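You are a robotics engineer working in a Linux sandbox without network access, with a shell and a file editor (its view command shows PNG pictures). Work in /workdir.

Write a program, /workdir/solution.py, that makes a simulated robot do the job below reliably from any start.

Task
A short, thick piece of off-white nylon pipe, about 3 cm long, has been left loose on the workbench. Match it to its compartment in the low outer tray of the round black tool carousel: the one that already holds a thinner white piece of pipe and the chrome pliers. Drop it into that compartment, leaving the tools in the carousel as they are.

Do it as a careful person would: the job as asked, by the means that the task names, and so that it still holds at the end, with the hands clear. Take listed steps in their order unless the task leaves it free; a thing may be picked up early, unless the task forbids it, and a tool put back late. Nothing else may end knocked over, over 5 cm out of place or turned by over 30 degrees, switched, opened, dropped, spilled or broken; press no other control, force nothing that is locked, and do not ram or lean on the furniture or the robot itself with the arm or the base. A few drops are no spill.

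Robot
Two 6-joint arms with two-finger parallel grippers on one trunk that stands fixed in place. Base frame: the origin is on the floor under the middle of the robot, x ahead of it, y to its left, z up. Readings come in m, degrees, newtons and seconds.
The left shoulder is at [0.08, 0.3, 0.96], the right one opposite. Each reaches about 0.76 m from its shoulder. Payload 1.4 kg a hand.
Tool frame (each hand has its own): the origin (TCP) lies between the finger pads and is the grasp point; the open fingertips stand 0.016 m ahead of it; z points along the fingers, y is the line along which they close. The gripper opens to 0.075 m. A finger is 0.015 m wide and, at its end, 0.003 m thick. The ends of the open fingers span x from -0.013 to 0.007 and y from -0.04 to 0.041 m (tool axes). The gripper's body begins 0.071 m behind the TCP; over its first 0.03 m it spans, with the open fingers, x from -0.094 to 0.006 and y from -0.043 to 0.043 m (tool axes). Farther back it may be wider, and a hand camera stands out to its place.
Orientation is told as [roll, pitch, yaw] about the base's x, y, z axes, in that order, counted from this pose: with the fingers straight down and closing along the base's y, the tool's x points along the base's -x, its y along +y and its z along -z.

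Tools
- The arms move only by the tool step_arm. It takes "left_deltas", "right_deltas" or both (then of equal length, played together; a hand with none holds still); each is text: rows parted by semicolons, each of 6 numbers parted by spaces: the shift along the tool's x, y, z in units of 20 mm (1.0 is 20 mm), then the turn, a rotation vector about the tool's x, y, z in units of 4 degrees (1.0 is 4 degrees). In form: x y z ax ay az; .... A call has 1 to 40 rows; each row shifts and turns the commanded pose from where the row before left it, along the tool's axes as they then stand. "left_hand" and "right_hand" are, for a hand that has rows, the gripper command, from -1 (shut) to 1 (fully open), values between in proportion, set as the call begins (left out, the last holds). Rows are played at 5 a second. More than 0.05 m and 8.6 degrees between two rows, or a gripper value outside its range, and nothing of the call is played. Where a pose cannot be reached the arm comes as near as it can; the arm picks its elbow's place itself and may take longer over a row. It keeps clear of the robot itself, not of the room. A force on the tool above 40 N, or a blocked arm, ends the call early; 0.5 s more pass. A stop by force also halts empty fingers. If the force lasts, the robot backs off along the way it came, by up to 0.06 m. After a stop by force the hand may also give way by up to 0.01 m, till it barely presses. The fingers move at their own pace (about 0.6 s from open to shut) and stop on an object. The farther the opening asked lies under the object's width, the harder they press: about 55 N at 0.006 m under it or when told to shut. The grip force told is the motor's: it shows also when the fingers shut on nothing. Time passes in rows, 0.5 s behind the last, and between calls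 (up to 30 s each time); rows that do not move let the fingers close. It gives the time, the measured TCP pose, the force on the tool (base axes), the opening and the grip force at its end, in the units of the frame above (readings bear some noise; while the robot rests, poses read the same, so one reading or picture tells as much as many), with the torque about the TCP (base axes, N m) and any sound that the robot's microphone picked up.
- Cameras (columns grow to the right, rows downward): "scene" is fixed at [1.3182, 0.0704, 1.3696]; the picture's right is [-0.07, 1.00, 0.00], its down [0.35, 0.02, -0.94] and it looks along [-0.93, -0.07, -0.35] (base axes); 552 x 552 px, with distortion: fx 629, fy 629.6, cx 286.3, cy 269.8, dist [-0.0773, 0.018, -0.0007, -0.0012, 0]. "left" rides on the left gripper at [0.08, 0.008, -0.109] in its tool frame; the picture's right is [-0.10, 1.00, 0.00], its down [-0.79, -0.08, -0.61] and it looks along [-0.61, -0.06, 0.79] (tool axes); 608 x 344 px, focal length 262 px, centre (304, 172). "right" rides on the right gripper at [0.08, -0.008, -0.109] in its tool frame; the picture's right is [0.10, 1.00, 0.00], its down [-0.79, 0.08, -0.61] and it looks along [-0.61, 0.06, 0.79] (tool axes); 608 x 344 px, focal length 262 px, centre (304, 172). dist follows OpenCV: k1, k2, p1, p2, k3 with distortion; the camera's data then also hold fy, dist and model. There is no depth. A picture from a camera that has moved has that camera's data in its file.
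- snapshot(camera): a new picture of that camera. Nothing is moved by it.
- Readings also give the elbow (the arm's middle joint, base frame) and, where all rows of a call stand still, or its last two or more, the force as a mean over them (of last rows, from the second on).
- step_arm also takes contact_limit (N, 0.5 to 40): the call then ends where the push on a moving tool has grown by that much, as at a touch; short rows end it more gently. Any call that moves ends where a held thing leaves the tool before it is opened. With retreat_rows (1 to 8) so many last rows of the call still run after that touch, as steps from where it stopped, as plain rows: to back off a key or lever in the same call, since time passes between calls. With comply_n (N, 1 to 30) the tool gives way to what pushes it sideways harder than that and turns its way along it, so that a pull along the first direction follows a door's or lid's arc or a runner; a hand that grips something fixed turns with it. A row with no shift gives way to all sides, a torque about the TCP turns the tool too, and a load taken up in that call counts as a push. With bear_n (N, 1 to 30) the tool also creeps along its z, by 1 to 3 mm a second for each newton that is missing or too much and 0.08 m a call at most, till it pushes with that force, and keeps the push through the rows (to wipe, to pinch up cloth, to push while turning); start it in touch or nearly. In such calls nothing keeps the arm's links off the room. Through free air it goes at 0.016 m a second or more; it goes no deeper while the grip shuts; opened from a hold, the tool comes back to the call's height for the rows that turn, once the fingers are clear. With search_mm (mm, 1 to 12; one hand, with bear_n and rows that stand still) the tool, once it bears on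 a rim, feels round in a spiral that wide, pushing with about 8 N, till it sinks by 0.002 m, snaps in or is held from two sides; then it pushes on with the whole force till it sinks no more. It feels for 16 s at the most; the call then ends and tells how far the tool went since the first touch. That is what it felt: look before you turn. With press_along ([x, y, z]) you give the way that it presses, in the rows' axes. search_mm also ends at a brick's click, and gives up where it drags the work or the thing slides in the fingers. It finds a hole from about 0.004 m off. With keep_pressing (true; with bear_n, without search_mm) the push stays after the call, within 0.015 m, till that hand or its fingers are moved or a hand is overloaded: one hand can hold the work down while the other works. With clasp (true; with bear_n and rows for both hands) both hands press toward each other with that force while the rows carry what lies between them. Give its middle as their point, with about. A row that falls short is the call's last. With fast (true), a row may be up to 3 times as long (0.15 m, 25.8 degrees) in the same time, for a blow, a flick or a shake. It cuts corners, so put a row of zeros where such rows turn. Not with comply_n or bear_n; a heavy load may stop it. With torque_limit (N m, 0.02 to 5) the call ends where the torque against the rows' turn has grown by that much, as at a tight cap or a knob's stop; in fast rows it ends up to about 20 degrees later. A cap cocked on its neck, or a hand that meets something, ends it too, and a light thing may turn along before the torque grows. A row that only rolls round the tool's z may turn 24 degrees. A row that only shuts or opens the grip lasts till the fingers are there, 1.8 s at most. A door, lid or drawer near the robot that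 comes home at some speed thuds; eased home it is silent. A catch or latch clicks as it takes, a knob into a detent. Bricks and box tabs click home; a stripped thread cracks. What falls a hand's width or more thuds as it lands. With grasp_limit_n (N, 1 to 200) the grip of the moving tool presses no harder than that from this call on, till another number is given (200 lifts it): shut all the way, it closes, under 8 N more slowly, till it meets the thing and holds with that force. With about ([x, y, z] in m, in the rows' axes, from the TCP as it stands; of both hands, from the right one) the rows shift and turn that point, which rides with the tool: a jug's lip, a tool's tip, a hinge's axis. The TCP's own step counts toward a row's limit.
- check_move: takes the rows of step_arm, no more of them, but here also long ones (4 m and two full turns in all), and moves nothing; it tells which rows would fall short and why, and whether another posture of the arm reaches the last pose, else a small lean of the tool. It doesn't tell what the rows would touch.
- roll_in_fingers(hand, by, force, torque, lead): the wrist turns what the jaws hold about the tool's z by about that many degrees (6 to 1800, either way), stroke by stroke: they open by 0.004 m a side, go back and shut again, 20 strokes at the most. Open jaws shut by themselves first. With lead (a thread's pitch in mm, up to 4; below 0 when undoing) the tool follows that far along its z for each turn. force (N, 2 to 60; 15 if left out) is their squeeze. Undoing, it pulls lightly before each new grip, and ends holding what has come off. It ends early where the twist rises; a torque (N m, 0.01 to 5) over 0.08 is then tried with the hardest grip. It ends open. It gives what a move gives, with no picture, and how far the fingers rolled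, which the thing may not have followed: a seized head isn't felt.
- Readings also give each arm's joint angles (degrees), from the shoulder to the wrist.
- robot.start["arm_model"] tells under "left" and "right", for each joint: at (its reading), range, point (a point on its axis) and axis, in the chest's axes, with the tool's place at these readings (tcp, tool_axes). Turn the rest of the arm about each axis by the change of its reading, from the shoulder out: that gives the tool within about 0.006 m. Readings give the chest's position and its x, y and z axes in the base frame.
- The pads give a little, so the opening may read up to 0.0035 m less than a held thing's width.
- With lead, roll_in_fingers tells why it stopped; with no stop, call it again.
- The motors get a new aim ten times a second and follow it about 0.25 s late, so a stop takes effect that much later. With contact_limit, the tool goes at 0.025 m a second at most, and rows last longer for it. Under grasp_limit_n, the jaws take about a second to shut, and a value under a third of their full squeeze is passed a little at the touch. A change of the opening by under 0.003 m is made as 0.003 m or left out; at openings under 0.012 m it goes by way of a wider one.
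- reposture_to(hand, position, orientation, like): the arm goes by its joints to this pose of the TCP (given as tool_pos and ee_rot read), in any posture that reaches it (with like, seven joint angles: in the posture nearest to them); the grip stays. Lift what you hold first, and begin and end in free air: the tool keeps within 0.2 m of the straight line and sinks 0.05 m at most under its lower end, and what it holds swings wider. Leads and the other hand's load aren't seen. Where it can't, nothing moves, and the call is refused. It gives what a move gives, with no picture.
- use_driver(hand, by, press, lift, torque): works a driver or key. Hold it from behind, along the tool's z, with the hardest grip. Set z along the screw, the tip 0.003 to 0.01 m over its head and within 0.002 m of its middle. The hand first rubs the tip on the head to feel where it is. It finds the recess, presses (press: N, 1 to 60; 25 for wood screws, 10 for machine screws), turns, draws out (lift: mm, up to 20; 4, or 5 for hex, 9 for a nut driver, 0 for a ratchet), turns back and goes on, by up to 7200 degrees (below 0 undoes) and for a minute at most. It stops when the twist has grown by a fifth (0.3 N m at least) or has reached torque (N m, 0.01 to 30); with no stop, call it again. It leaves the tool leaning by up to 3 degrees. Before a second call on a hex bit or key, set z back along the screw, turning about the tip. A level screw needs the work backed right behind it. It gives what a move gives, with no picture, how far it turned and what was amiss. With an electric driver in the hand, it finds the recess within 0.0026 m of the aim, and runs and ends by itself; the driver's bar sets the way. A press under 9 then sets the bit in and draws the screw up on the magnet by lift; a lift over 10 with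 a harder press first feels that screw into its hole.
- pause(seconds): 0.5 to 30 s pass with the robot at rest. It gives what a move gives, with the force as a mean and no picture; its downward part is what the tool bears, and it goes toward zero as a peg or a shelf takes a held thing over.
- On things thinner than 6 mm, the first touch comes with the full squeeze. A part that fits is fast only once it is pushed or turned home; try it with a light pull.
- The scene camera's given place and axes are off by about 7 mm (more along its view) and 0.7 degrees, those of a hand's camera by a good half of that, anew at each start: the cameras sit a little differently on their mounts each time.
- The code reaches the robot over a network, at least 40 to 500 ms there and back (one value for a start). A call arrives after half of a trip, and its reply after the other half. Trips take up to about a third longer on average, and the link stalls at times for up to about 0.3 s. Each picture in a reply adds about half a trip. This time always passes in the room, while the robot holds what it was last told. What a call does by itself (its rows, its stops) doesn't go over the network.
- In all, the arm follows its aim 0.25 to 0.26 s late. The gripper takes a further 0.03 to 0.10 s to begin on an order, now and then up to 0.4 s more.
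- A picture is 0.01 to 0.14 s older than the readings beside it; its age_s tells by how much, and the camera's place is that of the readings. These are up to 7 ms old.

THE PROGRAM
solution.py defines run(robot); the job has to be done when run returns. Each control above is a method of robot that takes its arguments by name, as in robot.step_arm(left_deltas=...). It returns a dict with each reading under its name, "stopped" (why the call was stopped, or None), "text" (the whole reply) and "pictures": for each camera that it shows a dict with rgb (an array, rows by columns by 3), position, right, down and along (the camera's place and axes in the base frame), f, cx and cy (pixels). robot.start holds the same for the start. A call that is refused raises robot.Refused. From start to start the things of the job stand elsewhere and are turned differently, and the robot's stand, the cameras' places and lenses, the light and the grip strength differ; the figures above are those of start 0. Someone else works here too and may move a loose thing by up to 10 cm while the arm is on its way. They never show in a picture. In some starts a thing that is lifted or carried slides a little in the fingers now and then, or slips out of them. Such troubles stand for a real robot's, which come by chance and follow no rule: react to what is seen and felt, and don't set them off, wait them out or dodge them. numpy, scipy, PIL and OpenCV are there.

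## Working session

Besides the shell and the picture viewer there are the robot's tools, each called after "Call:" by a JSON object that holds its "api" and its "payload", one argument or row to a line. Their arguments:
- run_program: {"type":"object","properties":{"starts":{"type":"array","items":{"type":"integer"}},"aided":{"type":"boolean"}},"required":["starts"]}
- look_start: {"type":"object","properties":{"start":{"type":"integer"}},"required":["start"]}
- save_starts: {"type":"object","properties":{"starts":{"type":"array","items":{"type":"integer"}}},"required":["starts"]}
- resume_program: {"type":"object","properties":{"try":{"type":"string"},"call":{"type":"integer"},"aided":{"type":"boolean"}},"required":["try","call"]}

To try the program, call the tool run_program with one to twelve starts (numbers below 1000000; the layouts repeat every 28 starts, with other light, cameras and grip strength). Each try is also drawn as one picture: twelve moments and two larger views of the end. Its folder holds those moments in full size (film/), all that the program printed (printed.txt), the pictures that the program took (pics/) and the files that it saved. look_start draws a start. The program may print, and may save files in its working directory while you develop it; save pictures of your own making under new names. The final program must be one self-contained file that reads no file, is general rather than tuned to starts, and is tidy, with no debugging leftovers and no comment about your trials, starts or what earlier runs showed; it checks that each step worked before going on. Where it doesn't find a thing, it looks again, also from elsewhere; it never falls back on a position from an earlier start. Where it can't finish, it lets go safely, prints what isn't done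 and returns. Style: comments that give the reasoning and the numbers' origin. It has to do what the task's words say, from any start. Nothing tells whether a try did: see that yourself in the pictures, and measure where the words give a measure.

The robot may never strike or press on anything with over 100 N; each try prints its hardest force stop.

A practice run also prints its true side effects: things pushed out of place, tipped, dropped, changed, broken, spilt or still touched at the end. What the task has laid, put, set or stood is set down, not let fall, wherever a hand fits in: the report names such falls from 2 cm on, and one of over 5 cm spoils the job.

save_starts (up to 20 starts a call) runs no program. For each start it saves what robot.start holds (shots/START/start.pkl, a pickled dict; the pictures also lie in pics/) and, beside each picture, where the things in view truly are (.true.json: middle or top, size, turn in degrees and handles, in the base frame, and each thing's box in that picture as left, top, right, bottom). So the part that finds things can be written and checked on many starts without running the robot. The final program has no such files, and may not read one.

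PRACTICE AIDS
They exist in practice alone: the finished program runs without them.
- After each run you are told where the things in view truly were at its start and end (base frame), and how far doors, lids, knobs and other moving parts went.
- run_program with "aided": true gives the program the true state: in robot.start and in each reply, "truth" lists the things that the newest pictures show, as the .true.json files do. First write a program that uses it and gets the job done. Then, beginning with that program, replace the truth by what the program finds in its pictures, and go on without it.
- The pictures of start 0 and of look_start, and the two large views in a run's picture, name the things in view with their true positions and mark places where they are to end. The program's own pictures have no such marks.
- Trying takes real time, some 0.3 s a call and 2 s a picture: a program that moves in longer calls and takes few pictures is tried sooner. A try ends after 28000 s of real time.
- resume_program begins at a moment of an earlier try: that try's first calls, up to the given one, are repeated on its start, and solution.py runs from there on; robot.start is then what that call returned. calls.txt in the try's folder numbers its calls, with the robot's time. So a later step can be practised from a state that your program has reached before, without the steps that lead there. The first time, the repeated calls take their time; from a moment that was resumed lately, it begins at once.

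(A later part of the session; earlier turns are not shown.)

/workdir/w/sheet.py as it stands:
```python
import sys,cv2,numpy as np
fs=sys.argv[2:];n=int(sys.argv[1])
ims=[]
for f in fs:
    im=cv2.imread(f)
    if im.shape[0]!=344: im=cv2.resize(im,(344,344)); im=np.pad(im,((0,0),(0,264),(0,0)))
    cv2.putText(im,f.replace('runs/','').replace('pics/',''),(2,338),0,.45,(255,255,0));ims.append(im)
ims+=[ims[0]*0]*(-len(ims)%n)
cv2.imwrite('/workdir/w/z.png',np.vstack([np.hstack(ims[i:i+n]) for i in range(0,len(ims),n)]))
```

View /workdir/runs/014_start42/film.png

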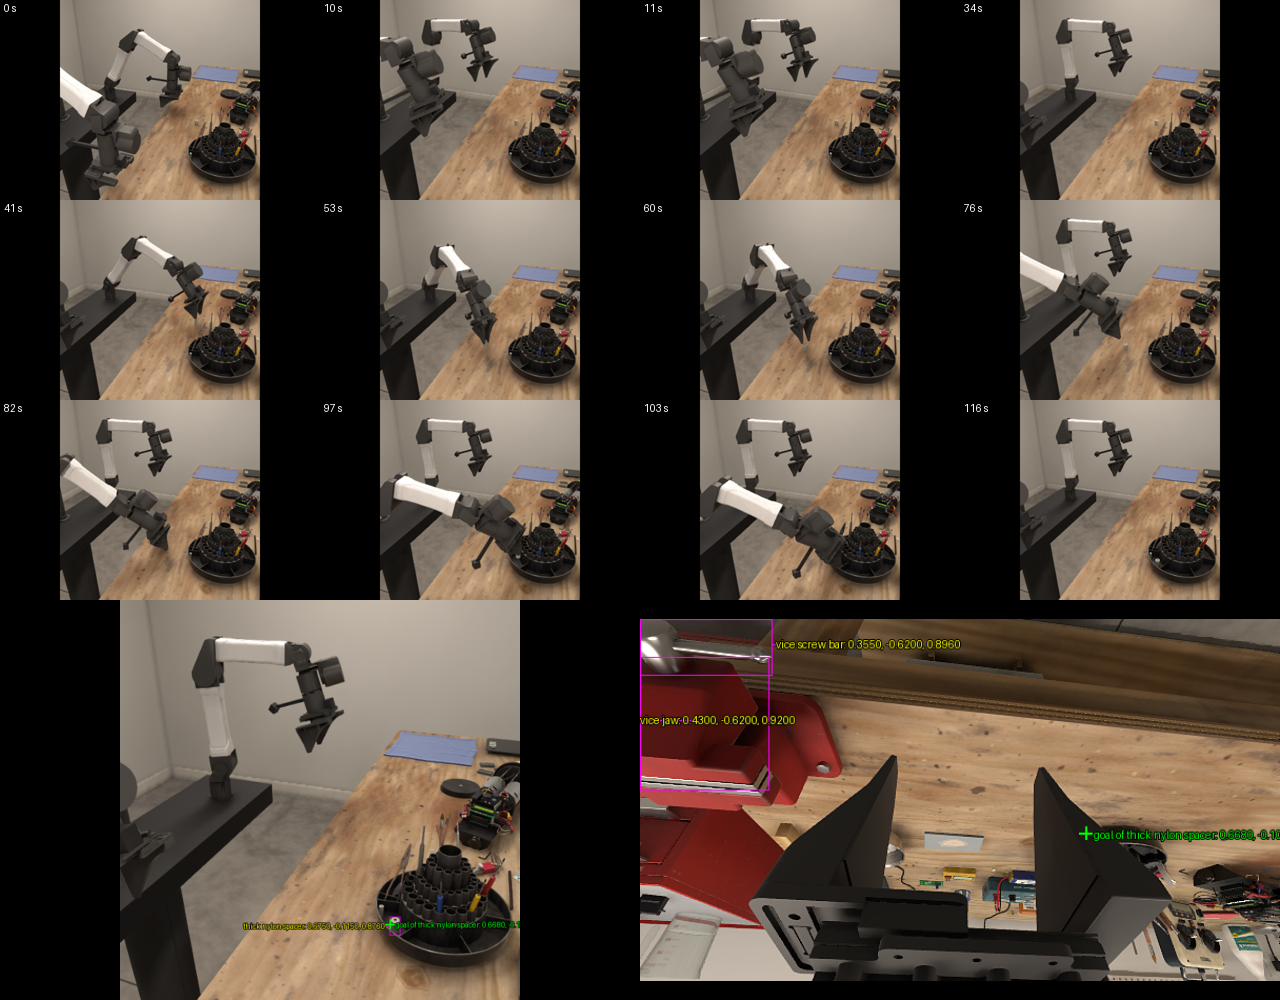

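```bash
cd /workdir && head -48 runs/014_start51/log.txt | cut -c1-150; python w/sheet.py 2 runs/014_start51/pics/000_left.png runs/014_start51/pics/000_right.png $(ls runs/014_start51/pics/*right.png | sed -n 3,6p)
```

```text
      view scene err [0.0, 0.0, 0.0] [0.0, 0.0, 0.0] links [] tips 
      view left err [0.0, 0.0, -0.0] [0.0, 0.0, 0.0] links [] tips 0
      view right err [0.0, 0.0, 0.0] [0.0, 0.0, 0.0] links [] tips 0
1 2.7 l raise_hands 8 tip [430.3, 290.1, 919.2] miss [0.3, 0.1, -0.8] F [-3.1, 0.3, -0.9] w 0.0749  
2 snapshot {'camera': 'left'} raise_hands [0.603, 0.063, 0.863]
      view left err [-0.06, -1.89, -1.04] [-0.5, -0.1, 3.8] links [27] tips 1
3 5.6 r raise_hands 8 tip [432.3, -288.8, 918.9] miss [2.3, 1.2, -1.1] F [-4.4, -0.5, -0.9] w 0.0749  
4 snapshot {'camera': 'right'} raise_hands [0.603, 0.063, 0.863]
      view right err [-0.59, -1.58, -0.2] [-0.2, 0.0, 3.1] links [20] tips 1
5 8.9 l locate_carousel/survey/travel 9 tip [399.3, 239.7, 1030.1] miss [-0.7, -0.3, 0.1] F [0.4, -0.6, -1.3] w 0.0749  
6 11.5 r locate_carousel/survey/travel 9 tip [400.3, -241.6, 1030.0] miss [0.3, -1.6, -0.0] F [0.3, -0.1, -1.5] w 0.0749  
7 snapshot {'camera': 'left'} locate_carousel/survey [0.603, 0.063, 0.863]
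      view left err [-0.57, -1.6, -1.13] [-0.8, 0.4, 4.4] links [40, 24, 11, 9] tips 2
8 snapshot {'camera': 'right'} locate_carousel/survey [0.603, 0.063, 0.863]
      view right err [0.39, -2.14, -0.11] [-0.8, 0.0, 5.1] links [35, 34, 23, 8] tips 1
9 snapshot {'camera': 'scene'} locate_carousel/scene_view [0.603, 0.063, 0.863]
      view scene err [-0.0, -0.0, 0.0] [0.0, 0.0, 0.0] links [] tips 
      find_carousel [740.0, -45.0, 888.8]
10 16.9 l look_at/park/travel 10 tip [328.9, 382.1, 1009.4] miss [-1.1, 2.1, -0.6] F [2.9, 0.1, 1.7] w 0.0749  
11 20.6 r look_at/travel 14 tip [605.5, -145.0, 968.2] miss [1.3, -1.0, 2.4] F [-6.8, -1.8, -1.7] w 0.0749  
12 snapshot {'camera': 'right'} look_at [0.603, 0.063, 0.863]
      view right err [0.64, -1.86, -0.54] [-1.6, -0.9, 6.6] links [10, 12] tips 1
      fit_rim [750.5, -49.7, 888.8]
13 23.9 r look_at/travel 8 tip [584.6, -80.9, 968.0] miss [-0.9, 0.3, 2.1] F [-6.6, -2.6, -2.2] w 0.0749  
14 snapshot {'camera': 'right'} look_at [0.603, 0.063, 0.863]
      view right err [-0.47, -1.97, 0.33] [-2.1, 0.7, 7.0] links [] tips 1
      fit_rim [752.2, -51.5, 888.8]
      find_compartment [179.5, 197.5, 185.0]
      find_pipes [([603.4, 63.8, 863.5], [0.0, 0.0, 1.0], 0.98)]
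      find_pipes [([602.7, 62.4, 863.5], [0.0, 0.0, 1.0], 0.97)]
      find_pipes [([603.9, 63.0, 863.5], [0.0, 0.0, 1.0], 0.96)]
      find_pipes []
      find_pipes [([603.4, 65.0, 863.5], [0.0, 0.0, 1.0], 0.92), ([603.2, 64.9, 863.5], [0.0, 0.0, 1.0], 0.92), ([954.9, -168.2, 858.0], [0.37, 0.93, 
      find_pipes [([606.0, 64.4, 863.5], [0.0, 0.0, 1.0], 0.97), ([606.0, 64.3, 863.5], [0.0, 0.0, 1.0], 0.97), ([606.3, 64.2, 863.5], [0.0, 0.0, 1.0]
15 34.4 r pick_up/hover_over/travel 13 tip [578.9, 46.6, 931.3] miss [0.4, -0.6, 2.3] F [-9.3, -5.4, -1.3] w 0.0749  
16 snapshot {'camera': 'right'} pick_up/hover_over [0.603, 0.063, 0.863]
      view right err [-0.06, -1.68, -0.63] [-4.6, 3.4, 5.4] links [13, 7, 7] tips 1
      find_pipes [([602.2, 62.8, 863.5], [0.0, 0.0, 1.0], 0.98), ([602.1, 62.8, 863.5], [0.0, 0.0, 1.0], 0.98), ([602.2, 62.7, 863.5], [0.0, 0.0, 1.0]
17 37.7 r pick_up 5 tip [601.6, 61.8, 896.9] miss [-0.6, -1.0, 2.9] F [-6.5, -3.1, -0.9] w 0.0499  
18 snapshot {'camera': 'right'} pick_up [0.603, 0.063, 0.863]
      view right err [-0.16, -1.65, -0.72] [-4.5, 3.2, 4.6] links [7, 10] tips 1
      refit_pipe ([602.2, 62.8, 863.5], [0.0, 0.0, 1.0], 0.91)
19 41.0 r pick_up/creep 9 tip [602.3, 62.8, 867.3] miss [0.1, 0.1, 3.3] F [0.3, 0.8, 1.8] w 0.0499  
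20 42.6 r pick_up/creep 4 tip [602.7, 62.9, 865.2] miss [0.5, 0.2, 1.2] F [-0.2, -0.9, 1.4] w 0.0499  
21 45.0 r pick_up/set_opening 6 tip [601.6, 62.1, 859.7] miss [-0.6, -0.6, -4.3] F [-3.1, -2.4, 1.1] w 0.0148  
22 47.3 r pick_up/creep 6 tip [593.7, 56.9, 865.9] miss [-3.8, -2.5, -11.8] F [0.4, 0.0, -2.0] w 0.0148  
23 49.0 r pick_up/creep 4 tip [593.7, 56.1, 874.2] miss [-3.7, -3.2, -3.5] F [3.2, 2.0, -1.2] w 0.0148  
24 53.5 r deliver/travel 18 tip [626.1, -168.1, 878.5] miss [-0.6, -1.5, 0.3] F [-6.3, -0.8, -0.9] w 0.0148  
```

View /workdir/w/z.png

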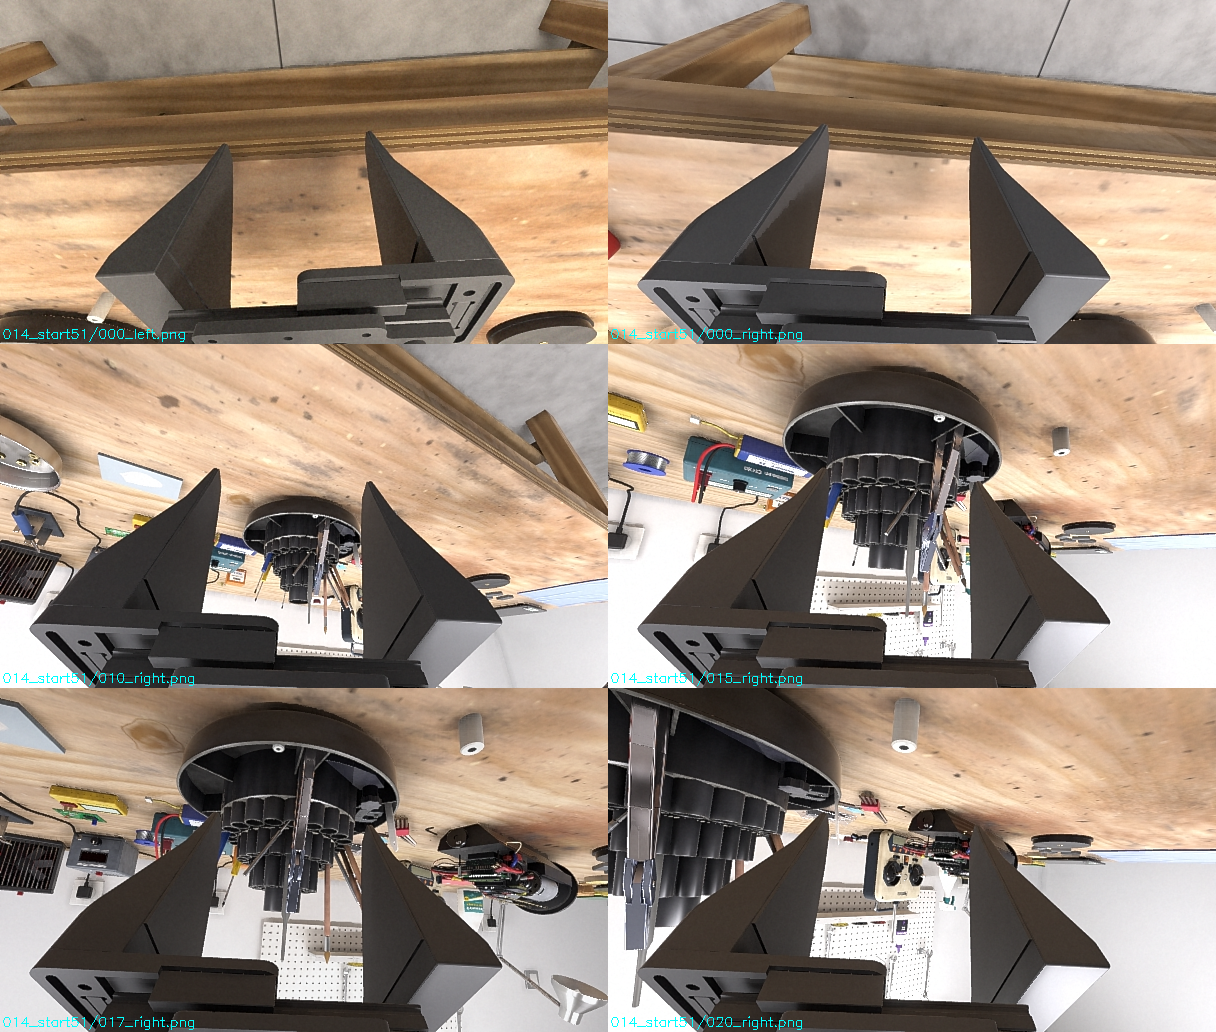

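```bash
cd /workdir && cat w/build.sh && wc -l src/*.py && cat src/a_head.py src/b_view.py
```

```text
cd /workdir; cat src/*.py > solution.py; if [ "$1" = dev ]; then cat w/wrap.py >> solution.py; fi; if [ -n "$2" ]; then cat w/fault.py >> solution.py; echo "FAULT='$2'" >> solution.py; fi; python -m py_compile solution.py && wc -l solution.py
  181 src/a_head.py
  291 src/b_view.py
  251 src/c_find.py
  153 src/d_arm.py
  366 src/e_job.py
 1242 total
"""Put the loose thick nylon pipe into its compartment of the tool carousel.

The arms' readings are off by millimetres and degrees, so every picture is first
registered to the earlier ones by the grain of the bench. That yields where the hand
truly is. The pipe, the tray and the compartment are found in the registered pictures.
One hand takes the pipe by its upper half and lowers it into the compartment, leaning
back so far that it stays clear of the tools. If that hand can't get at the pipe, the
other one first stands it where both reach.

Lengths are in metres and angles in degrees unless a name says otherwise.
"""
from collections import namedtuple
from itertools import product

import cv2
import numpy as np
from scipy.spatial.transform import Rotation

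# Measures of the bench and the things on it.
BENCH_Z = 0.85          # nominal; a difference goes into the hands' estimated error
PIPE_RADIUS, PIPE_LENGTH = 0.008, 0.027
THIN_RADIUS = 0.0045    # the thin pipe's top is level with the tray's rim
RIM_RADIUS, RIM_Z = 0.1215, BENCH_Z + 0.0388
HUB_RADIUS = 0.080      # inner wall of the tray
FLOOR_Z = BENCH_Z + 0.013
SECTOR = 60             # the tray has six compartments
# Upright cylinders (radius, top) that hold the tray with its contents and the tools.
CAROUSEL_HULL = ((0.124, BENCH_Z + 0.09), (0.114, BENCH_Z + 0.22))

# Measures of the hand, in tool axes.
FULL_OPENING = 0.075
TIP = np.array([0.007, 0.0, 0.016])   # the fingertips' edge on the camera's side
TIP_THICKNESS = 0.003
# A finger's sections from tip to root: z, x of its sloping edge, thickness.
FINGER = ((0.016, -0.005, TIP_THICKNESS), (-0.035, -0.050, 0.019), (-0.052, -0.093, 0.024),
          (-0.068, -0.093, 0.026))
# The least by which each joint trails its command while it turns (read from the joints).
JOINT_LAG = np.radians([0.15, 0.55, 0.5, 0.45, 0.3, 0.3])
# How far a joint may lie off its reading; the hand's 2 to 6 degrees arise in the wrist.
JOINT_OFFSET = np.radians([0.4, 0.4, 0.4, 2.5, 2.5, 3.0])

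# How the pipe is handled.
PLACE_LEAN = 54         # leaning back so far, the hand's body stays 15 mm off the tools
GRASP_LEAN = 50         # nearly the same, but the hand's camera stays 2 cm off the bench
GRASP_OPENING = 0.05
GRIP_DEPTH = 0.013      # the pipe's free half reaches nearly down to the tray's floor
HOVER = (0.065, 0.03)   # above and behind its grasp the hand has the pipe in full view
CARRY_HEIGHT = 0.015
DROP_RADIUS = (HUB_RADIUS + RIM_RADIUS) / 2 - 0.001
TOUCH_LIMIT = 20        # N; the joints' friction alone reads up to 15
EARLY_LANDING = 0.012   # a pipe that has slid in the fingers touches down so much sooner
LIKENESS = 0.7          # the pipe fits its model by 0.75 or more, other things seldom by 0.7
ATTEMPTS = 10

# The part of the bench's plane that the arms can reach, as a raster.
MAP_CORNER, MAP_CELL, MAP_SHAPE = np.array([0.2, -0.55]), 0.0015, (480, 734)

UP = np.array([0.0, 0.0, 1.0])
Pose = namedtuple("Pose", "pos rot")            # rot holds the tool's axes as columns
Stance = namedtuple("Stance", "camera read slopes")   # what a view's pose error depends on
Pipe = namedtuple("Pipe", "centre axis score")
Compartment = namedtuple("Compartment", "first thin pliers")   # bearings from the tray's middle


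class Failure(Exception):
    """The job can't be finished; the text says why."""


class Setback(Failure):
    """A step did not work, but may if it is tried again."""


# ---------------------------------------------------------------- geometry

def unit(v):
    return v / (np.linalg.norm(v, axis=-1, keepdims=True) + 1e-12)


def level(heading):
    """Level unit vector(s) for heading(s) counted from x toward y."""
    rad = np.radians(heading)
    return np.stack([np.cos(rad), np.sin(rad), np.zeros_like(rad)], -1)


def heading_of(v):
    return np.degrees(np.arctan2(v[1], v[0]))


def wrap(angle):
    return (angle + 180) % 360 - 180


def at_height(point, z):
    return np.array([point[0], point[1], z])


def level_distance(a, b):
    return np.linalg.norm((a - b)[..., :2], axis=-1)


def turn(rotvec):
    return Rotation.from_rotvec(rotvec).as_matrix()


def rotvec_of(rot):
    return Rotation.from_matrix(rot).as_rotvec()


def axes_matrix(axes):
    """The proper rotation nearest to three rounded axes."""
    return Rotation.from_matrix(np.array(axes).T).as_matrix()


def tool_rotation(roll_pitch_yaw):
    fingers_down = np.diag([-1.0, 1.0, -1.0])
    return Rotation.from_euler("xyz", roll_pitch_yaw, degrees=True).as_matrix() @ fingers_down


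def tip_pose(tip, lean, heading):
    """Fingertips at `tip`, pointing `lean` off straight down toward `heading`."""
    rot = tool_rotation([0, -lean, heading])
    return Pose(tip - rot @ TIP, rot)


def tip_of(pose):
    return pose.pos + pose.rot @ TIP


def shifted(pose, shift):
    return Pose(pose.pos + shift, pose.rot)


def blend(a, b, share):
    return Pose(a.pos + share * (b.pos - a.pos), a.rot @ turn(share * rotvec_of(a.rot.T @ b.rot)))


def sweep(stops, step):
    """Poses `step` apart along straight legs; a turn counts by the wrist's arc, 0.23 m back."""
    poses = []
    for a, b in zip(stops, stops[1:]):
        way = max(np.linalg.norm(b.pos - a.pos), 0.23 * np.linalg.norm(rotvec_of(a.rot.T @ b.rot)))
        count = int(way / step) + 1
        poses += [blend(a, b, (k + 1) / count) for k in range(count)]
    return poses


def spread(degrees, metres):
    """Covariance of a pose error with these standard deviations."""
    return np.diag(3 * [np.radians(degrees) ** 2] + 3 * [metres ** 2])


def level_grid(middle, reach, step):
    """Points on a level square raster round `middle`."""
    ticks = np.arange(-round(reach / step), round(reach / step) + 1) * step
    x, y = np.meshgrid(ticks, ticks)
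    return middle + np.column_stack([x.ravel(), y.ravel(), np.zeros(x.size)])


def half_height(axis):
    """How far a pipe with this axis reaches below its centre."""
    return abs(axis[2]) * PIPE_LENGTH / 2 + np.hypot(*axis[:2]) * PIPE_RADIUS


def finger_corners(width, side):
    return np.array([[x, side * (width / 2 + y), z] for z, edge, thickness in FINGER
                     for x in (TIP[0] + 0.001, edge) for y in (0, thickness)])


def body_corners(width):
    """The rails behind the fingers; their sliders stand out when open and when shut."""
    half = max(0.052, width / 2 + FINGER[-1][2])
    return np.array(list(product((-0.094, 0.008), (-half, half), (-0.058, -0.09))))


def hand_points(width):
    """Points on the hull of the fingers, the body and the wrist behind it."""
    wrist = np.array(list(product((-0.094, 0.008), (-0.045, 0, 0.045), (-0.058, -0.16, -0.26))))
    return np.vstack([finger_corners(width, -1), finger_corners(width, 1), body_corners(width),
                      wrist])


# ---------------------------------------------------------------- pictures

class Mount:
    """Where a hand's camera sits in its tool frame."""

    def __init__(self, picture, pose):
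        self.rot = pose.rot.T @ axes_matrix([picture[k] for k in ("right", "down", "along")])
        self.given_pos = self.pos = pose.rot.T @ (picture["position"] - pose.pos)
        self.sightings = []

    def refine(self, view):
        """The given place is some 4 mm off. The two open fingertips, whose distance is
        known, tell the true one; the median drops pictures with dark things behind them."""
        if view.width < FULL_OPENING - 0.002:
            return
        normal, aim, lines = np.zeros((3, 3)), np.zeros(3), []
        for side in (-1, 1):
            tip = TIP + [0, side * (view.width + TIP_THICKNESS) / 2, 0]
            guess = view.lens @ self.rot.T @ (tip - self.given_pos)
            pixel = self.find_tip(view.rgb[..., 0], guess[:2] / guess[2])
            if pixel is None:
                return
            ray = unit(self.rot @ np.linalg.solve(view.lens, [*pixel, 1.0]))
            across = np.eye(3) - np.outer(ray, ray)
            normal, aim = normal + across, aim + across @ tip
            lines.append((across, tip))
        pos = np.linalg.solve(normal, aim)
        miss = max(np.linalg.norm(across @ (pos - tip)) for across, tip in lines)
        if miss < 0.001 and np.linalg.norm(pos - self.given_pos) < 0.025:
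            self.sightings.append(pos)
            self.pos = np.median(self.sightings, axis=0)

    @staticmethod
    def find_tip(red, guess, half=36, zoom=4):
        """The top of the dark wedge that enters the window round `guess` from below."""
        left, top = np.round(guess).astype(int) - half
        window = cv2.resize(red[top:top + 2 * half, left:left + 2 * half], None,
                            fx=zoom, fy=zoom, interpolation=cv2.INTER_CUBIC)
        dark = cv2.threshold(window, 0, 1, cv2.THRESH_BINARY_INV | cv2.THRESH_OTSU)[1]
        labels = cv2.connectedComponents(dark)[1]
        if not labels[-1].any():
            return None
        rows, cols = np.nonzero(labels == 1 + np.bincount(labels[-1])[1:].argmax())
        end = cols[rows <= rows.min() + 1.5 * zoom]
        neck = cols[rows <= rows.min() + 12 * zoom]
        # A bare fingertip is 5 px wide at its end and about 16 px wide 12 px farther down.
        if rows.min() == 0 or np.ptp(end) > 9 * zoom or not 11 < np.ptp(neck) / zoom < 22:
            return None
        return np.array([left, top]) + np.array([end.mean() + 0.5, rows.min()]) / zoom - 0.5


class View:
    """A picture with its camera's pose. `read` is the tool's pose as the motors tell it
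    (for the scene camera its own given pose); `place` corrects that."""

    def __init__(self, camera, picture, mount=None, width=None):
        self.camera, self.mount, self.width = camera, mount, width
        self.focal = picture["f"]
        self.lens = np.array([[self.focal, 0, picture["cx"] - 0.5],
                              [0, picture.get("fy", self.focal), picture["cy"] - 0.5], [0, 0, 1]])
        self.rgb = np.ascontiguousarray(picture["rgb"], np.uint8)
        if picture.get("dist") is not None:
            self.rgb = cv2.undistort(self.rgb, self.lens, np.array(picture["dist"], float))
        rot = axes_matrix([picture[k] for k in ("right", "down", "along")])
        self.read = Pose(np.array(picture["position"], float), rot)
        unhidden = np.ones(self.rgb.shape[:2], np.uint8)
        if mount:
            rot = rot @ mount.rot.T
            self.read = Pose(self.read.pos - rot @ mount.given_pos, rot)
            mount.refine(self)
            self.blank_own_hand(unhidden)
        self.place(np.zeros(6))

        # Logarithms make contrasts independent of exposure and colour cast. Wood is
        # warm (red over blue); nylon, steel and the black plastic are neutral.
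        smooth = cv2.GaussianBlur(self.rgb.astype(np.float32), (0, 0), 0.6) + 8
        red, green, blue = np.log(smooth).transpose(2, 0, 1)
        self.light, self.warmth = np.log(smooth.mean(2)), red - blue
        self.unhidden = unhidden.astype(np.float32)
        self.wood, self.dark, self.nylon = self.classify(green - (red + blue) / 2) * self.unhidden

    def blank_own_hand(self, mask):
        for part in (finger_corners(self.width, -1), finger_corners(self.width, 1),
                     body_corners(self.width)):
            seen = (part - self.mount.pos) @ self.mount.rot @ self.lens.T
            outline = cv2.convexHull(np.round(seen[:, :2] / seen[:, 2:]).astype(np.int32))
            cv2.fillConvexPoly(mask, outline, 0)

    def classify(self, greenness):
        """Masks of bare wood, of black things and of what has the colour of nylon. All are
        judged against this picture's wood, the warmer half of what shows of the bench."""
        layers = (self.light, self.warmth, greenness)
        points = level_grid(np.array([0.65, 0.0, BENCH_Z]), 0.35, 0.005)
        light, warmth, _ = colours = np.array([self.sample(layer, points) for layer in layers])
        lit = np.isfinite(light)
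        if lit.sum() < 50:
            return np.zeros((3, 1, 1), bool)
        lit &= light > np.percentile(light[lit], 80) - 0.6
        wood = np.median(colours[:, lit & (warmth >= np.median(warmth[lit]))], 1)
        dimmer = wood[0] - self.light
        cooler, tint = (wood[k] - cv2.GaussianBlur(layers[k], (0, 0), 1.0) for k in (1, 2))
        # The grain varies by 0.2 in warmth. Nylon is 0.1 to 0.45 cooler than wood, and its
        # shaded side up to 0.6 dimmer. Neither is tinted green or purple.
        return np.array([(dimmer < 0.6) & (abs(cooler) < 0.24) & (abs(tint) < 0.07),
                         dimmer > 0.6,
                         (dimmer < 0.8) & (abs(cooler - 0.27) < 0.23) & (abs(tint) < 0.045)])

    def place(self, error):
        """`error`: a turn in the tool's axes (radians), then a shift in the base frame."""
        self.error = error
        self.tool = Pose(self.read.pos + error[3:], self.read.rot @ turn(error[:3]))
        self.pos, self.rot = self.tool
        if self.mount:
            self.pos, self.rot = self.pos + self.rot @ self.mount.pos, self.rot @ self.mount.rot

    def sample(self, image, points):
        """The image's values where `points` show; NaN out of view and behind the hand."""
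        seen = ((points - self.pos).reshape(-1, 3) @ (self.rot @ self.lens.T)).astype(np.float32)
        pixels = np.where(seen[:, 2:] > 0.01, seen[:, :2] / np.maximum(seen[:, 2:], 0.01), -9)
        count = len(pixels)
        # remap wants a two-dimensional table with sides under 32768.
        table = np.pad(pixels.clip(-9, 9999), ((0, -count % 1024), (0, 0))).reshape(-1, 1024, 2)
        values, shown = (cv2.remap(layer, table, None, cv2.INTER_LINEAR).ravel()[:count]
                         for layer in (image, self.unhidden))
        return np.where(shown > 0.99, values, np.nan).reshape(points.shape[:-1])

    def cast(self, pixels, z):
        """Where the pixels' rays meet the level plane at height z."""
        rays = np.column_stack([pixels, np.ones(len(pixels))]) @ np.linalg.inv(self.lens).T
        rays = rays @ self.rot.T
        return self.pos + rays * (z - self.pos[2]) / np.minimum(rays[:, 2:], -1e-3)


class Plan:
    """The wood's grain in a view, redrawn as if seen from straight above."""

    def __init__(self, view):
        self.view, self.error = view, view.error
        corner = at_height(MAP_CORNER, BENCH_Z) - view.pos
        to_ray = np.column_stack([[0, MAP_CELL, 0], [MAP_CELL, 0, 0], corner])
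        self.to_pixel = view.lens @ view.rot.T @ to_ray
        wood = cv2.morphologyEx(view.wood, cv2.MORPH_CLOSE, np.ones((7, 7)))   # keeps the knots
        wood, light = (cv2.warpPerspective(image, self.to_pixel, MAP_SHAPE[::-1],
                                           flags=cv2.WARP_INVERSE_MAP | cv2.INTER_LINEAR)
                       for image in (cv2.erode(wood, np.ones((5, 5))), view.light))
        rows, cols = np.ogrid[:MAP_SHAPE[0], :MAP_SHAPE[1]]
        ahead = self.to_pixel[2, 0] * cols + self.to_pixel[2, 1] * rows + self.to_pixel[2, 2] > 0
        range2 = (corner[0] + rows * MAP_CELL) ** 2 + (corner[1] + cols * MAP_CELL) ** 2
        pixel_length = (range2 + corner[2] ** 2) / (abs(corner[2]) * view.focal)
        self.valid = (wood > 0.99) & ahead & (pixel_length < 0.005)   # coarser shows no grain
        weight = self.valid.astype(np.float32)
        fine, broad = (cv2.GaussianBlur(light * weight, (0, 0), sigma)
                       / (cv2.GaussianBlur(weight, (0, 0), sigma) + 1e-6) for sigma in (0.8, 4))
        self.grain = (fine - broad) * weight   # the band-pass removes the arms' soft shadows

    def match(self, other, reach, half=13):
        """Pixels of the same spots of grain in this view and the other, or None."""
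        search = int(reach / MAP_CELL)
        edge = half + search
        both = cv2.erode((self.valid & other.valid).astype(np.uint8),
                         np.ones((2 * half - 4,) * 2), borderValue=0)
        spots = cv2.goodFeaturesToTrack(self.grain, 40, 0.02, half, mask=both, blockSize=11)
        if spots is None:
            return None
        mine, theirs = np.pad(self.grain, half), np.pad(other.grain, edge)
        pairs = []
        for x, y in spots[:, 0].astype(int):
            fit = cv2.matchTemplate(theirs[y:y + 2 * edge + 1, x:x + 2 * edge + 1],
                                    mine[y:y + 2 * half + 1, x:x + 2 * half + 1],
                                    cv2.TM_CCOEFF_NORMED)
            _, best, _, (u, v) = cv2.minMaxLoc(fit)
            if best > 0.7 and 0 < u < 2 * search and 0 < v < 2 * search:
                du, dv = ((a - b) / (2 * (a + b - 2 * best) - 1e-9)   # a parabola's top
                          for a, b in (fit[v, [u - 1, u + 1]], fit[[v - 1, v + 1], u]))
                pairs.append([x, y, x + u + du - search, y + v + dv - search])
        if len(pairs) < 6:
            return None
        here, there = (np.ascontiguousarray(part) for part in np.hsplit(np.array(pairs), 2))
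        agreed = cv2.estimateAffine2D(here, there, ransacReprojThreshold=1 + search / 15)[1]
        if agreed is None or agreed.sum() < max(6, len(pairs) / 2):
            return None
        agreed = agreed[:, 0] > 0
        return (cv2.perspectiveTransform(here[None, agreed], self.to_pixel)[0],
                cv2.perspectiveTransform(there[None, agreed], other.to_pixel)[0])


class BenchMap:
    """Finds the pose error of every view such that all agree on the bench's grain."""

    def __init__(self, arms):
        self.arms, self.views, self.stances, self.plans, self.links = arms, [], [], [], {}
        self.information = None   # inverse of the prior covariance of all views' errors

    def stance(self, camera, read):
        arm = self.arms.get(camera)
        return Stance(camera, read, arm and arm.error_slopes(read) * JOINT_OFFSET)

    @staticmethod
    def covariance(a, b):
        """Prior covariance of the errors at two stances. A hand's error comes from offsets
        in its joints, from its camera's seat, and from a rest that drifts with its posture."""
        if a.camera != b.camera:
            return np.zeros((6, 6))
        if a.camera == "scene":
            return spread(0.5, 0.006)
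        apart = (np.sum((a.read.pos - b.read.pos) ** 2) / 0.3 ** 2
                 + np.sum((a.read.rot - b.read.rot) ** 2) / 2)
        return a.slopes @ b.slopes.T + spread(0.5, 0.004) + spread(0.5, 0.003) * np.exp(-apart / 2)

    def error_at(self, hand, read):
        """The error to expect at a pose, from those of the views (a Gaussian process)."""
        here = self.stance(hand, read)
        ties = np.hstack([self.covariance(here, stance) for stance in self.stances])
        return ties @ (self.information @ np.concatenate([v.error for v in self.views]))

    def add(self, view):
        self.views.append(view)
        self.stances.append(self.stance(view.camera, view.read))
        self.information = np.linalg.inv(np.block(
            [[self.covariance(a, b) + (a is b) * spread(0.07, 0.0005) for b in self.stances]
             for a in self.stances]))
        self.adjust()
        self.plans.append(Plan(view))
        # Till a camera has been tied in a few times its plan may lie 6 cm off.
        ties = sum(self.views[a].camera == view.camera for a, _ in self.links)
        for reach in (0.06, 0.03, 0.008) if ties < 4 else (0.02, 0.006):
            expected = view.error
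            for lift in (0, -0.007, 0.007):   # at a slant, grain matches only at the right height
                view.place(expected + np.r_[0, 0, 0, lift * UP])
                if self.link_newest(reach):
                    break
            self.adjust()
        return view

    def link_newest(self, reach):
        """Matches the newest view with the five that overlap it most; tells if any fitted."""
        new = len(self.views) - 1
        self.links = {pair: pixels for pair, pixels in self.links.items() if new not in pair}
        overlap = [(self.plan(new).valid & plan.valid).sum() for plan in self.plans[:new]]
        for old in np.argsort(overlap)[::-1][:5]:
            pixels = self.plan(new).match(self.plan(old), reach)
            if pixels:
                self.links[new, old] = pixels
        return any(new in pair for pair in self.links)

    def bare_share(self, points):
        """The share of the points that lie over what some view has shown as bare wood."""
        cells = np.round((points[:, :2] - MAP_CORNER) / MAP_CELL).astype(int)
        rows, cols = np.clip(cells, 0, np.array(MAP_SHAPE) - 1).T
        return np.any([plan.valid[rows, cols] for plan in self.plans], 0).mean()

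    def plan(self, index):
        """The view's plan, redrawn if its pose has changed by over 1 mm or 0.2 degrees."""
        change = np.abs(self.views[index].error - self.plans[index].error)
        if change[:3].max() > np.radians(0.2) or change[3:].max() > 0.001:
            self.plans[index] = Plan(self.views[index])
        return self.plans[index]

    def adjust(self):
        """Gauss-Newton on the gaps between matched spots, with Cauchy weights."""
        for tolerance in (100, 20, 5, 2, 2):   # in standard deviations
            errors = np.concatenate([v.error for v in self.views])
            normal, pull = self.information.copy(), -self.information @ errors
            for (a, b), pixels in self.links.items():
                gap, slope = self.gaps(self.views[a], self.views[b], *pixels)
                weight = 1 / (1 + np.sum(gap ** 2, 1) / tolerance ** 2)
                slots = np.r_[6 * a:6 * a + 6, 6 * b:6 * b + 6]
                normal[np.ix_(slots, slots)] += np.einsum("n,nri,nrj->ij", weight, slope, slope)
                pull[slots] -= np.einsum("n,nri,nr->i", weight, slope, gap)
            errors += np.linalg.solve(normal, pull)
            for view, error in zip(self.views, errors.reshape(-1, 6)):
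                view.place(error)

    @staticmethod
    def gaps(view_a, view_b, pixels_a, pixels_b):
        """The gaps in units of their noise, and their slopes by both views' errors."""
        spots_a, spots_b = view_a.cast(pixels_a, BENCH_Z), view_b.cast(pixels_b, BENCH_Z)
        spots = (spots_a + spots_b) / 2
        noise, slopes = np.eye(2) * 0.00015 ** 2, []
        for view, sign in ((view_a, 1), (view_b, -1)):
            rays = spots - view.pos
            onto_bench = (np.eye(3) - (rays / rays[:, 2:])[:, :, None] * UP)[:, :2]
            swing = np.cross(view.tool.rot.T, (spots - view.tool.pos)[:, None]).transpose(0, 2, 1)
            slopes += [sign * onto_bench @ swing, sign * onto_bench]
            blur = np.sum(rays ** 2, 1) * (0.2 / view.focal) ** 2   # a match is good to 0.2 px
            noise = noise + blur[:, None, None] * onto_bench @ onto_bench.transpose(0, 2, 1)
        whiten = np.linalg.inv(np.linalg.cholesky(noise))
        gap = (whiten @ (spots_a - spots_b)[:, :2, None])[..., 0]
        return gap, whiten @ np.concatenate(slopes, 2)
```

```bash
cd /workdir && cat src/c_find.py
```

```text
# ---------------------------------------------------------------- finding the pipe

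def shown_mean(values, axis=-1, least=1):
    """Mean of the values that are not NaN; fewer than `least` are filled up with zeros."""
    return np.nansum(values, axis) / np.maximum(np.isfinite(values).sum(axis), least)


def pipe_scores(view, centres, axes, by_carousel):
    """How well, up to 1, the picture fits the pipe at each of these poses: by its outline,
    its colour, its whiteness where it faces up, and its dark bore."""
    sight = view.pos - centres
    pixel = np.linalg.norm(sight, axis=1)[:, None, None] / view.focal
    sight = unit(sight)
    facing = np.sum(axes * sight, 1, keepdims=True)
    axes, facing = axes * np.where(facing < 0, -1, 1), np.abs(facing)
    across = unit(np.cross(axes, sight))
    front, endways = np.cross(across, axes), unit(axes - facing * sight)
    centres, axes, across, front, endways, facing = (
        v[:, None] for v in (centres, axes, across, front, endways, facing))
    end = axes * PIPE_LENGTH / 2

    # Five points on each of the outline's four parts: two straight sides, two round ends.
    arc = np.radians([30, 60, 90, 120, 150])[:, None]
    along = np.linspace(-0.8, 0.8, 5)[:, None]
    outline, outward = [], []
    for sign in (1, -1):
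        outline += [sign * PIPE_RADIUS * across + along * end,
                    sign * (end + PIPE_RADIUS * (np.cos(arc) * across - np.sin(arc) * front))]
        outward += [np.repeat(sign * across, len(along), 1),
                    sign * unit(facing * np.cos(arc) * across + np.sin(arc) * endways)]
    outline = centres + np.concatenate(outline, 1)
    step = np.concatenate(outward, 1) * np.maximum(1.3 * pixel, 0.0012)
    inside, outside, beyond = outline - step, outline + step, outline + 2.5 * step

    # Nylon is 0.1 to 0.4 less warm than wood, and lighter than the black carousel.
    cooler = view.sample(view.warmth, outside) - view.sample(view.warmth, inside)
    on_wood = view.sample(view.wood, beyond)
    goes_on = (1 - on_wood) * view.sample(view.nylon, beyond)   # part of a larger grey thing
    edge = np.tanh(cooler / 0.1) * on_wood - 0.7 * goes_on
    if by_carousel:
        lighter = view.sample(view.light, inside) - view.sample(view.light, outside)
        contrast = np.tanh(np.maximum(lighter / 0.4, cooler / 0.1))
        edge = np.maximum(edge, contrast * view.sample(view.dark, beyond))
    parts = edge.reshape(-1, 4, 5)
    # A standing pipe is known by its top; a lying one has to show all four parts.
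    standing = np.abs(axes[..., 2]) > 0.7
    weakest = np.where(np.isfinite(parts).sum(2) > 1, shown_mean(parts), standing).min(1)
    edge = shown_mean(edge, least=0.6 * edge.shape[1])
    edge = 0.6 * edge + 0.4 * np.minimum(weakest, edge)   # a mere streak has no ends

    ring = np.radians(np.arange(0, 360, 60))[:, None]
    face = centres + end + 0.68 * PIPE_RADIUS * (np.cos(ring) * across + np.sin(ring) * front)
    back = centres + 0.9 * PIPE_RADIUS * unit(UP + front) + np.cos(ring) * 0.7 * end
    upper = np.where(standing[..., None], face, back)
    whiteness = view.light - view.warmth
    white = (shown_mean(view.sample(whiteness, upper), least=3)
             - shown_mean(view.sample(whiteness, beyond)))
    bore = shown_mean(view.sample(view.light, face) - view.sample(view.light, centres + end))
    colour = shown_mean(view.sample(view.nylon, (inside + centres) / 2))
    return colour * (0.65 * edge + 0.2 * np.tanh(white / 0.4) + 0.15 * np.tanh(bore / 0.25))


def best_pipe(view, centres, axes, by_carousel):
    """The best of all pairings of these centres and axes."""
    centres, axes = np.repeat(centres, len(axes), 0), np.tile(axes, (len(centres), 1))
    scores = pipe_scores(view, centres, axes, by_carousel)
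    best = scores.argmax()
    return Pipe(centres[best], axes[best], scores[best])


def is_standing(pipe):
    return abs(pipe.axis[2]) > 0.7


def is_same(pipe, other):
    """Within 1 cm and about 20 degrees."""
    return level_distance(pipe.centre, other.centre) < 0.01 and abs(pipe.axis @ other.axis) > 0.94


def refit_pipe(view, pipe):
    """The pipe within a few millimetres of where it was seen before."""
    axes = [UP] if is_standing(pipe) else level(heading_of(pipe.axis) + 4.0 * np.arange(-2, 3))
    return best_pipe(view, level_grid(pipe.centre, 0.007, 0.0005), axes, True)


def fit_pipe(view, pixel, by_carousel):
    """The pipe, standing or lying on the bench, whose upper side shows at `pixel`."""
    standing = Pipe(view.cast([pixel], BENCH_Z + PIPE_LENGTH)[0] - UP * PIPE_LENGTH / 2, UP, 0)
    lying = Pipe(view.cast([pixel], BENCH_Z + 1.7 * PIPE_RADIUS)[0] - 0.7 * PIPE_RADIUS * UP,
                 level(0.0), 0)
    for reach, step, turns in ((0.018, 0.003, 15.0 * np.arange(12)),
                               (0.004, 0.001, 4.0 * np.arange(-3, 4))):
        standing = best_pipe(view, level_grid(standing.centre, 1.5 * reach, step / 2), [UP],
                             by_carousel)
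        lying = best_pipe(view, level_grid(lying.centre, reach, step),
                          level(heading_of(lying.axis) + turns), by_carousel)
    return max(standing, lying, key=lambda pipe: pipe.score)


def find_pipes(view, middle):
    """What looks like the pipe on the bench round the carousel at `middle`, best first.
    The model is fitted at the whitest small spots that have wood beside them."""
    whiteness = cv2.GaussianBlur(0.5 * view.light - view.warmth, (0, 0), 1.5)
    spots = cv2.morphologyEx(whiteness, cv2.MORPH_TOPHAT, np.ones((41, 41)))
    spots *= view.unhidden * (1 - view.dark)
    rows, cols = np.nonzero((spots == cv2.dilate(spots, np.ones((11, 11)))) & (spots > 0.15))
    pixels = np.column_stack([cols, rows])
    places = view.cast(pixels, BENCH_Z + 0.8 * PIPE_LENGTH)

    sight = view.pos - places
    line = places[:, None] + unit(sight)[:, None] * np.linspace(0, 0.5, 50)[:, None]
    radius, z = level_distance(line, middle), line[..., 2]
    behind_carousel = ((radius < RIM_RADIUS) & (z < RIM_Z + 0.005)
                       | (radius < HUB_RADIUS + 0.02) & (z < RIM_Z + 0.12)).any(1)
    sharp = np.linalg.norm(sight, axis=1) / view.focal < PIPE_RADIUS / 3.5   # 7 px across
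    beside = unit(np.cross(sight, UP))[:, None] * np.array([-0.035, -0.025, 0.025, 0.035])[:, None]
    around = places[:, None] + np.concatenate([beside, beside / 2 - 0.04 * UP], 1)
    rank = spots[rows, cols].clip(0, 0.6) * (0.2 + shown_mean(view.sample(view.wood, around)))
    rank *= sharp & ~behind_carousel
    pipes = [fit_pipe(view, pixels[k], level_distance(places[k], middle) < 2 * RIM_RADIUS)
             for k in np.argsort(-rank)[:25] if rank[k] > 0.1]
    return sorted((pipe for pipe in pipes if level_distance(pipe.centre, middle) > RIM_RADIUS),
                  key=lambda pipe: -pipe.score)


def fit_held(view, held):
    """The held pipe after any slide in the fingers, from where its lower end shows
    against the black carousel."""
    centre, axis = view.tool.pos + view.tool.rot @ held.centre, view.tool.rot @ held.axis
    front = unit((view.pos - centre) * [1, 1, 0])
    edge = centre - half_height(axis) * UP + abs(axis[2]) * PIPE_RADIUS * front
    slides = np.arange(-0.014, 0.008, 0.0005)
    edges = (edge + slides[:, None] * UP)[:, None]
    band = np.array([aside * np.cross(front, UP) + up * UP
                     for aside in (-0.003, 0, 0.003) for up in (0.0005, 0.0015, 0.0025, 0.0035)])
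    step = shown_mean(view.sample(view.light, edges + band) - view.sample(view.light, edges - band))
    if step.max() < 0.4:
        raise Setback("the pipe does not show in the fingers")
    return Pipe(held.centre + slides[step.argmax()] * view.tool.rot[2], held.axis, step.max())


# ---------------------------------------------------------------- finding the compartment

def find_carousel(views):
    """Rough middle of the tray at the rim's height, or None: a disc that is black from
    every side, with a black tower on it, in a ring through which wood is seen."""
    cell = 0.005
    places = level_grid(np.array([0.65, 0.0, RIM_Z]), 0.5, cell)
    side = round(len(places) ** 0.5)

    def solid(points):
        wood, dark = (np.nan_to_num([v.sample(getattr(v, kind), points) for v in views]).max(0)
                      for kind in ("wood", "dark"))
        return np.where(wood > 0.5, -1, dark).reshape(side, side).astype(np.float32)

    def mean_within(image, inner, outer):
        radius = np.hypot(*np.mgrid[-32:33, -32:33]) * cell
        ring = ((radius >= inner) & (radius < outer)).astype(np.float32)
        return cv2.filter2D(image, -1, ring / ring.sum(), borderType=cv2.BORDER_CONSTANT)

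    at_rim = solid(places)
    score = (mean_within(at_rim, HUB_RADIUS, RIM_RADIUS)
             - mean_within(at_rim, RIM_RADIUS + 0.005, RIM_RADIUS + 0.035)
             + mean_within(solid(places + 0.06 * UP), 0, 0.05)).ravel()
    return places[score.argmax()] if score.max() > 1.4 else None   # 3 is the most there is


def ridge(view, points, aside):
    """How much lighter the points are than both their neighbours at +-`aside`, up to 1.
    The upper edges of the tray's walls catch the light and show as such thin lines."""
    middle, one, other = (view.sample(view.light, points + k * aside) for k in (0, 1, -1))
    return np.tanh((middle - np.maximum(one, other)).clip(0) / 0.3)


def fit_rim(view, rough, reach):
    """The tray's middle by the near half of its rim, or None if that doesn't show."""
    outward = level(heading_of(view.pos - rough) + np.linspace(-75, 75, 61))
    sight = rough + RIM_RADIUS * outward - view.pos
    aside = (unit(np.cross(sight, np.cross(UP, outward)))
             * np.linalg.norm(sight, axis=1, keepdims=True) * 2.5 / view.focal)
    middle = rough
    for span, step in ((reach, 0.001), (0.001, 0.00025)):
        middles = level_grid(middle, span, step)
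        score = shown_mean(ridge(view, middles[:, None] + RIM_RADIUS * outward, aside), least=30)
        middle = middles[score.argmax()]
    return middle if score.max() > 0.3 else None


def light_disc(view, centres, radius):
    """How much lighter level discs are than what shows beside and behind them. In front
    of a pipe's top its own side or the rim may show, so that part is left out."""
    sight = unit(view.pos - centres)[..., None, :]
    across = unit(np.cross(UP, sight))
    arc = np.radians([-20, 20, 55, 90, 125, 160, 200])[:, None]
    halo = 1.6 * radius * (np.cos(arc) * across + np.sin(arc) * np.cross(sight, across))
    ring = 0.6 * radius * level(np.arange(0.0, 360, 45))
    inner, outer = (np.sort(view.sample(view.light, centres[..., None, :] + points))
                    for points in (ring, halo))
    return inner[..., :5].mean(-1) - outer[..., -3:].mean(-1)


def find_compartment(looks):
    """The sector that holds both the thin pipe and the pliers, or None. `looks` are pairs
    of a view and the tray's middle as fitted in it."""
    bearings = np.arange(0, 360, 0.5)
    outward, sideways = level(bearings)[:, None], level(bearings + 90)[:, None]

    def streak(points, half_width):
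        seen = [ridge(view, middle + points, half_width * sideways) for view, middle in looks]
        return shown_mean(np.array(seen), (0, 2), least=points.shape[1])

    # The thin pipe's top is a light disc that is at one and the same place in all views.
    places = outward * np.arange(HUB_RADIUS + 0.004, RIM_RADIUS - 0.004, 0.001)[:, None]
    discs = [light_disc(view, middle + places, THIN_RADIUS) for view, middle in looks]
    thin = shown_mean(np.array(discs), 0, least=2).max(1)

    # The pliers stand on their handles and lean on the tower: a long streak that is
    # lighter than the black beside it. The outer handle passes the rim's level near the
    # rim, and 7 cm higher it is about 2 cm farther in.
    rise = np.linspace(0.005, 0.07, 14)[:, None]
    pliers = np.max([streak(outward * (foot - slant * rise) + UP * rise, 0.009)
                     for foot in (0.1, 0.104, 0.108, 0.112) for slant in (0.2, 0.3, 0.4)], 0)
    pliers *= abs(wrap(bearings - bearings[thin.argmax()])) < SECTOR - 10
    if thin.max() < 0.5 or pliers.max() < 0.4:
        return None
    things = bearings[[thin.argmax(), pliers.argmax()]]

    # The dividers repeat every sector; a tool's slot between the two things is none.
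    spokes = outward * np.linspace(HUB_RADIUS + 0.005, RIM_RADIUS - 0.005, 12)[:, None]
    count = 360 // SECTOR
    dividers = np.tile((streak(spokes, 0.003) ** 2).reshape(count, -1).sum(0), count)
    dividers *= ((things - bearings[:, None]) % 360 < SECTOR).all(1)
    return Compartment(bearings[dividers.argmax()], *things) if dividers.max() > 0.05 else None


def shows_in_tray(view, middle, compartment):
    """Whether the thick pipe stands or lies in the compartment: apart from the pliers and
    the thin pipe there is a light patch of nylon's colour, too wide for the thin pipe."""
    bearings = compartment.first + np.arange(3, SECTOR - 2, 0.5)
    for taken in (compartment.pliers, compartment.thin):
        bearings = bearings[abs(wrap(bearings - taken)) > 7]   # two pipes' radii make 7 degrees
    radii = np.arange(HUB_RADIUS + 0.004, RIM_RADIUS - 0.006, 0.001)
    spots = at_height(middle, FLOOR_Z) + (level(bearings)[:, None] * radii[:, None]).reshape(-1, 3)
    spots = np.vstack([spots + top * UP for top in (PIPE_LENGTH, 2 * PIPE_RADIUS)])
    sight = unit(view.pos - spots)[:, None]
    across = unit(np.cross(UP, sight))
    arc = np.radians(np.arange(0, 360, 30))[:, None]
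    oval = PIPE_RADIUS * (0.8 * np.cos(arc) * across + 0.45 * np.sin(arc) * np.cross(sight, across))
    return (view.sample(view.nylon * (1 - view.dark), spots[:, None] + oval) > 0.7).all(1).any()
```

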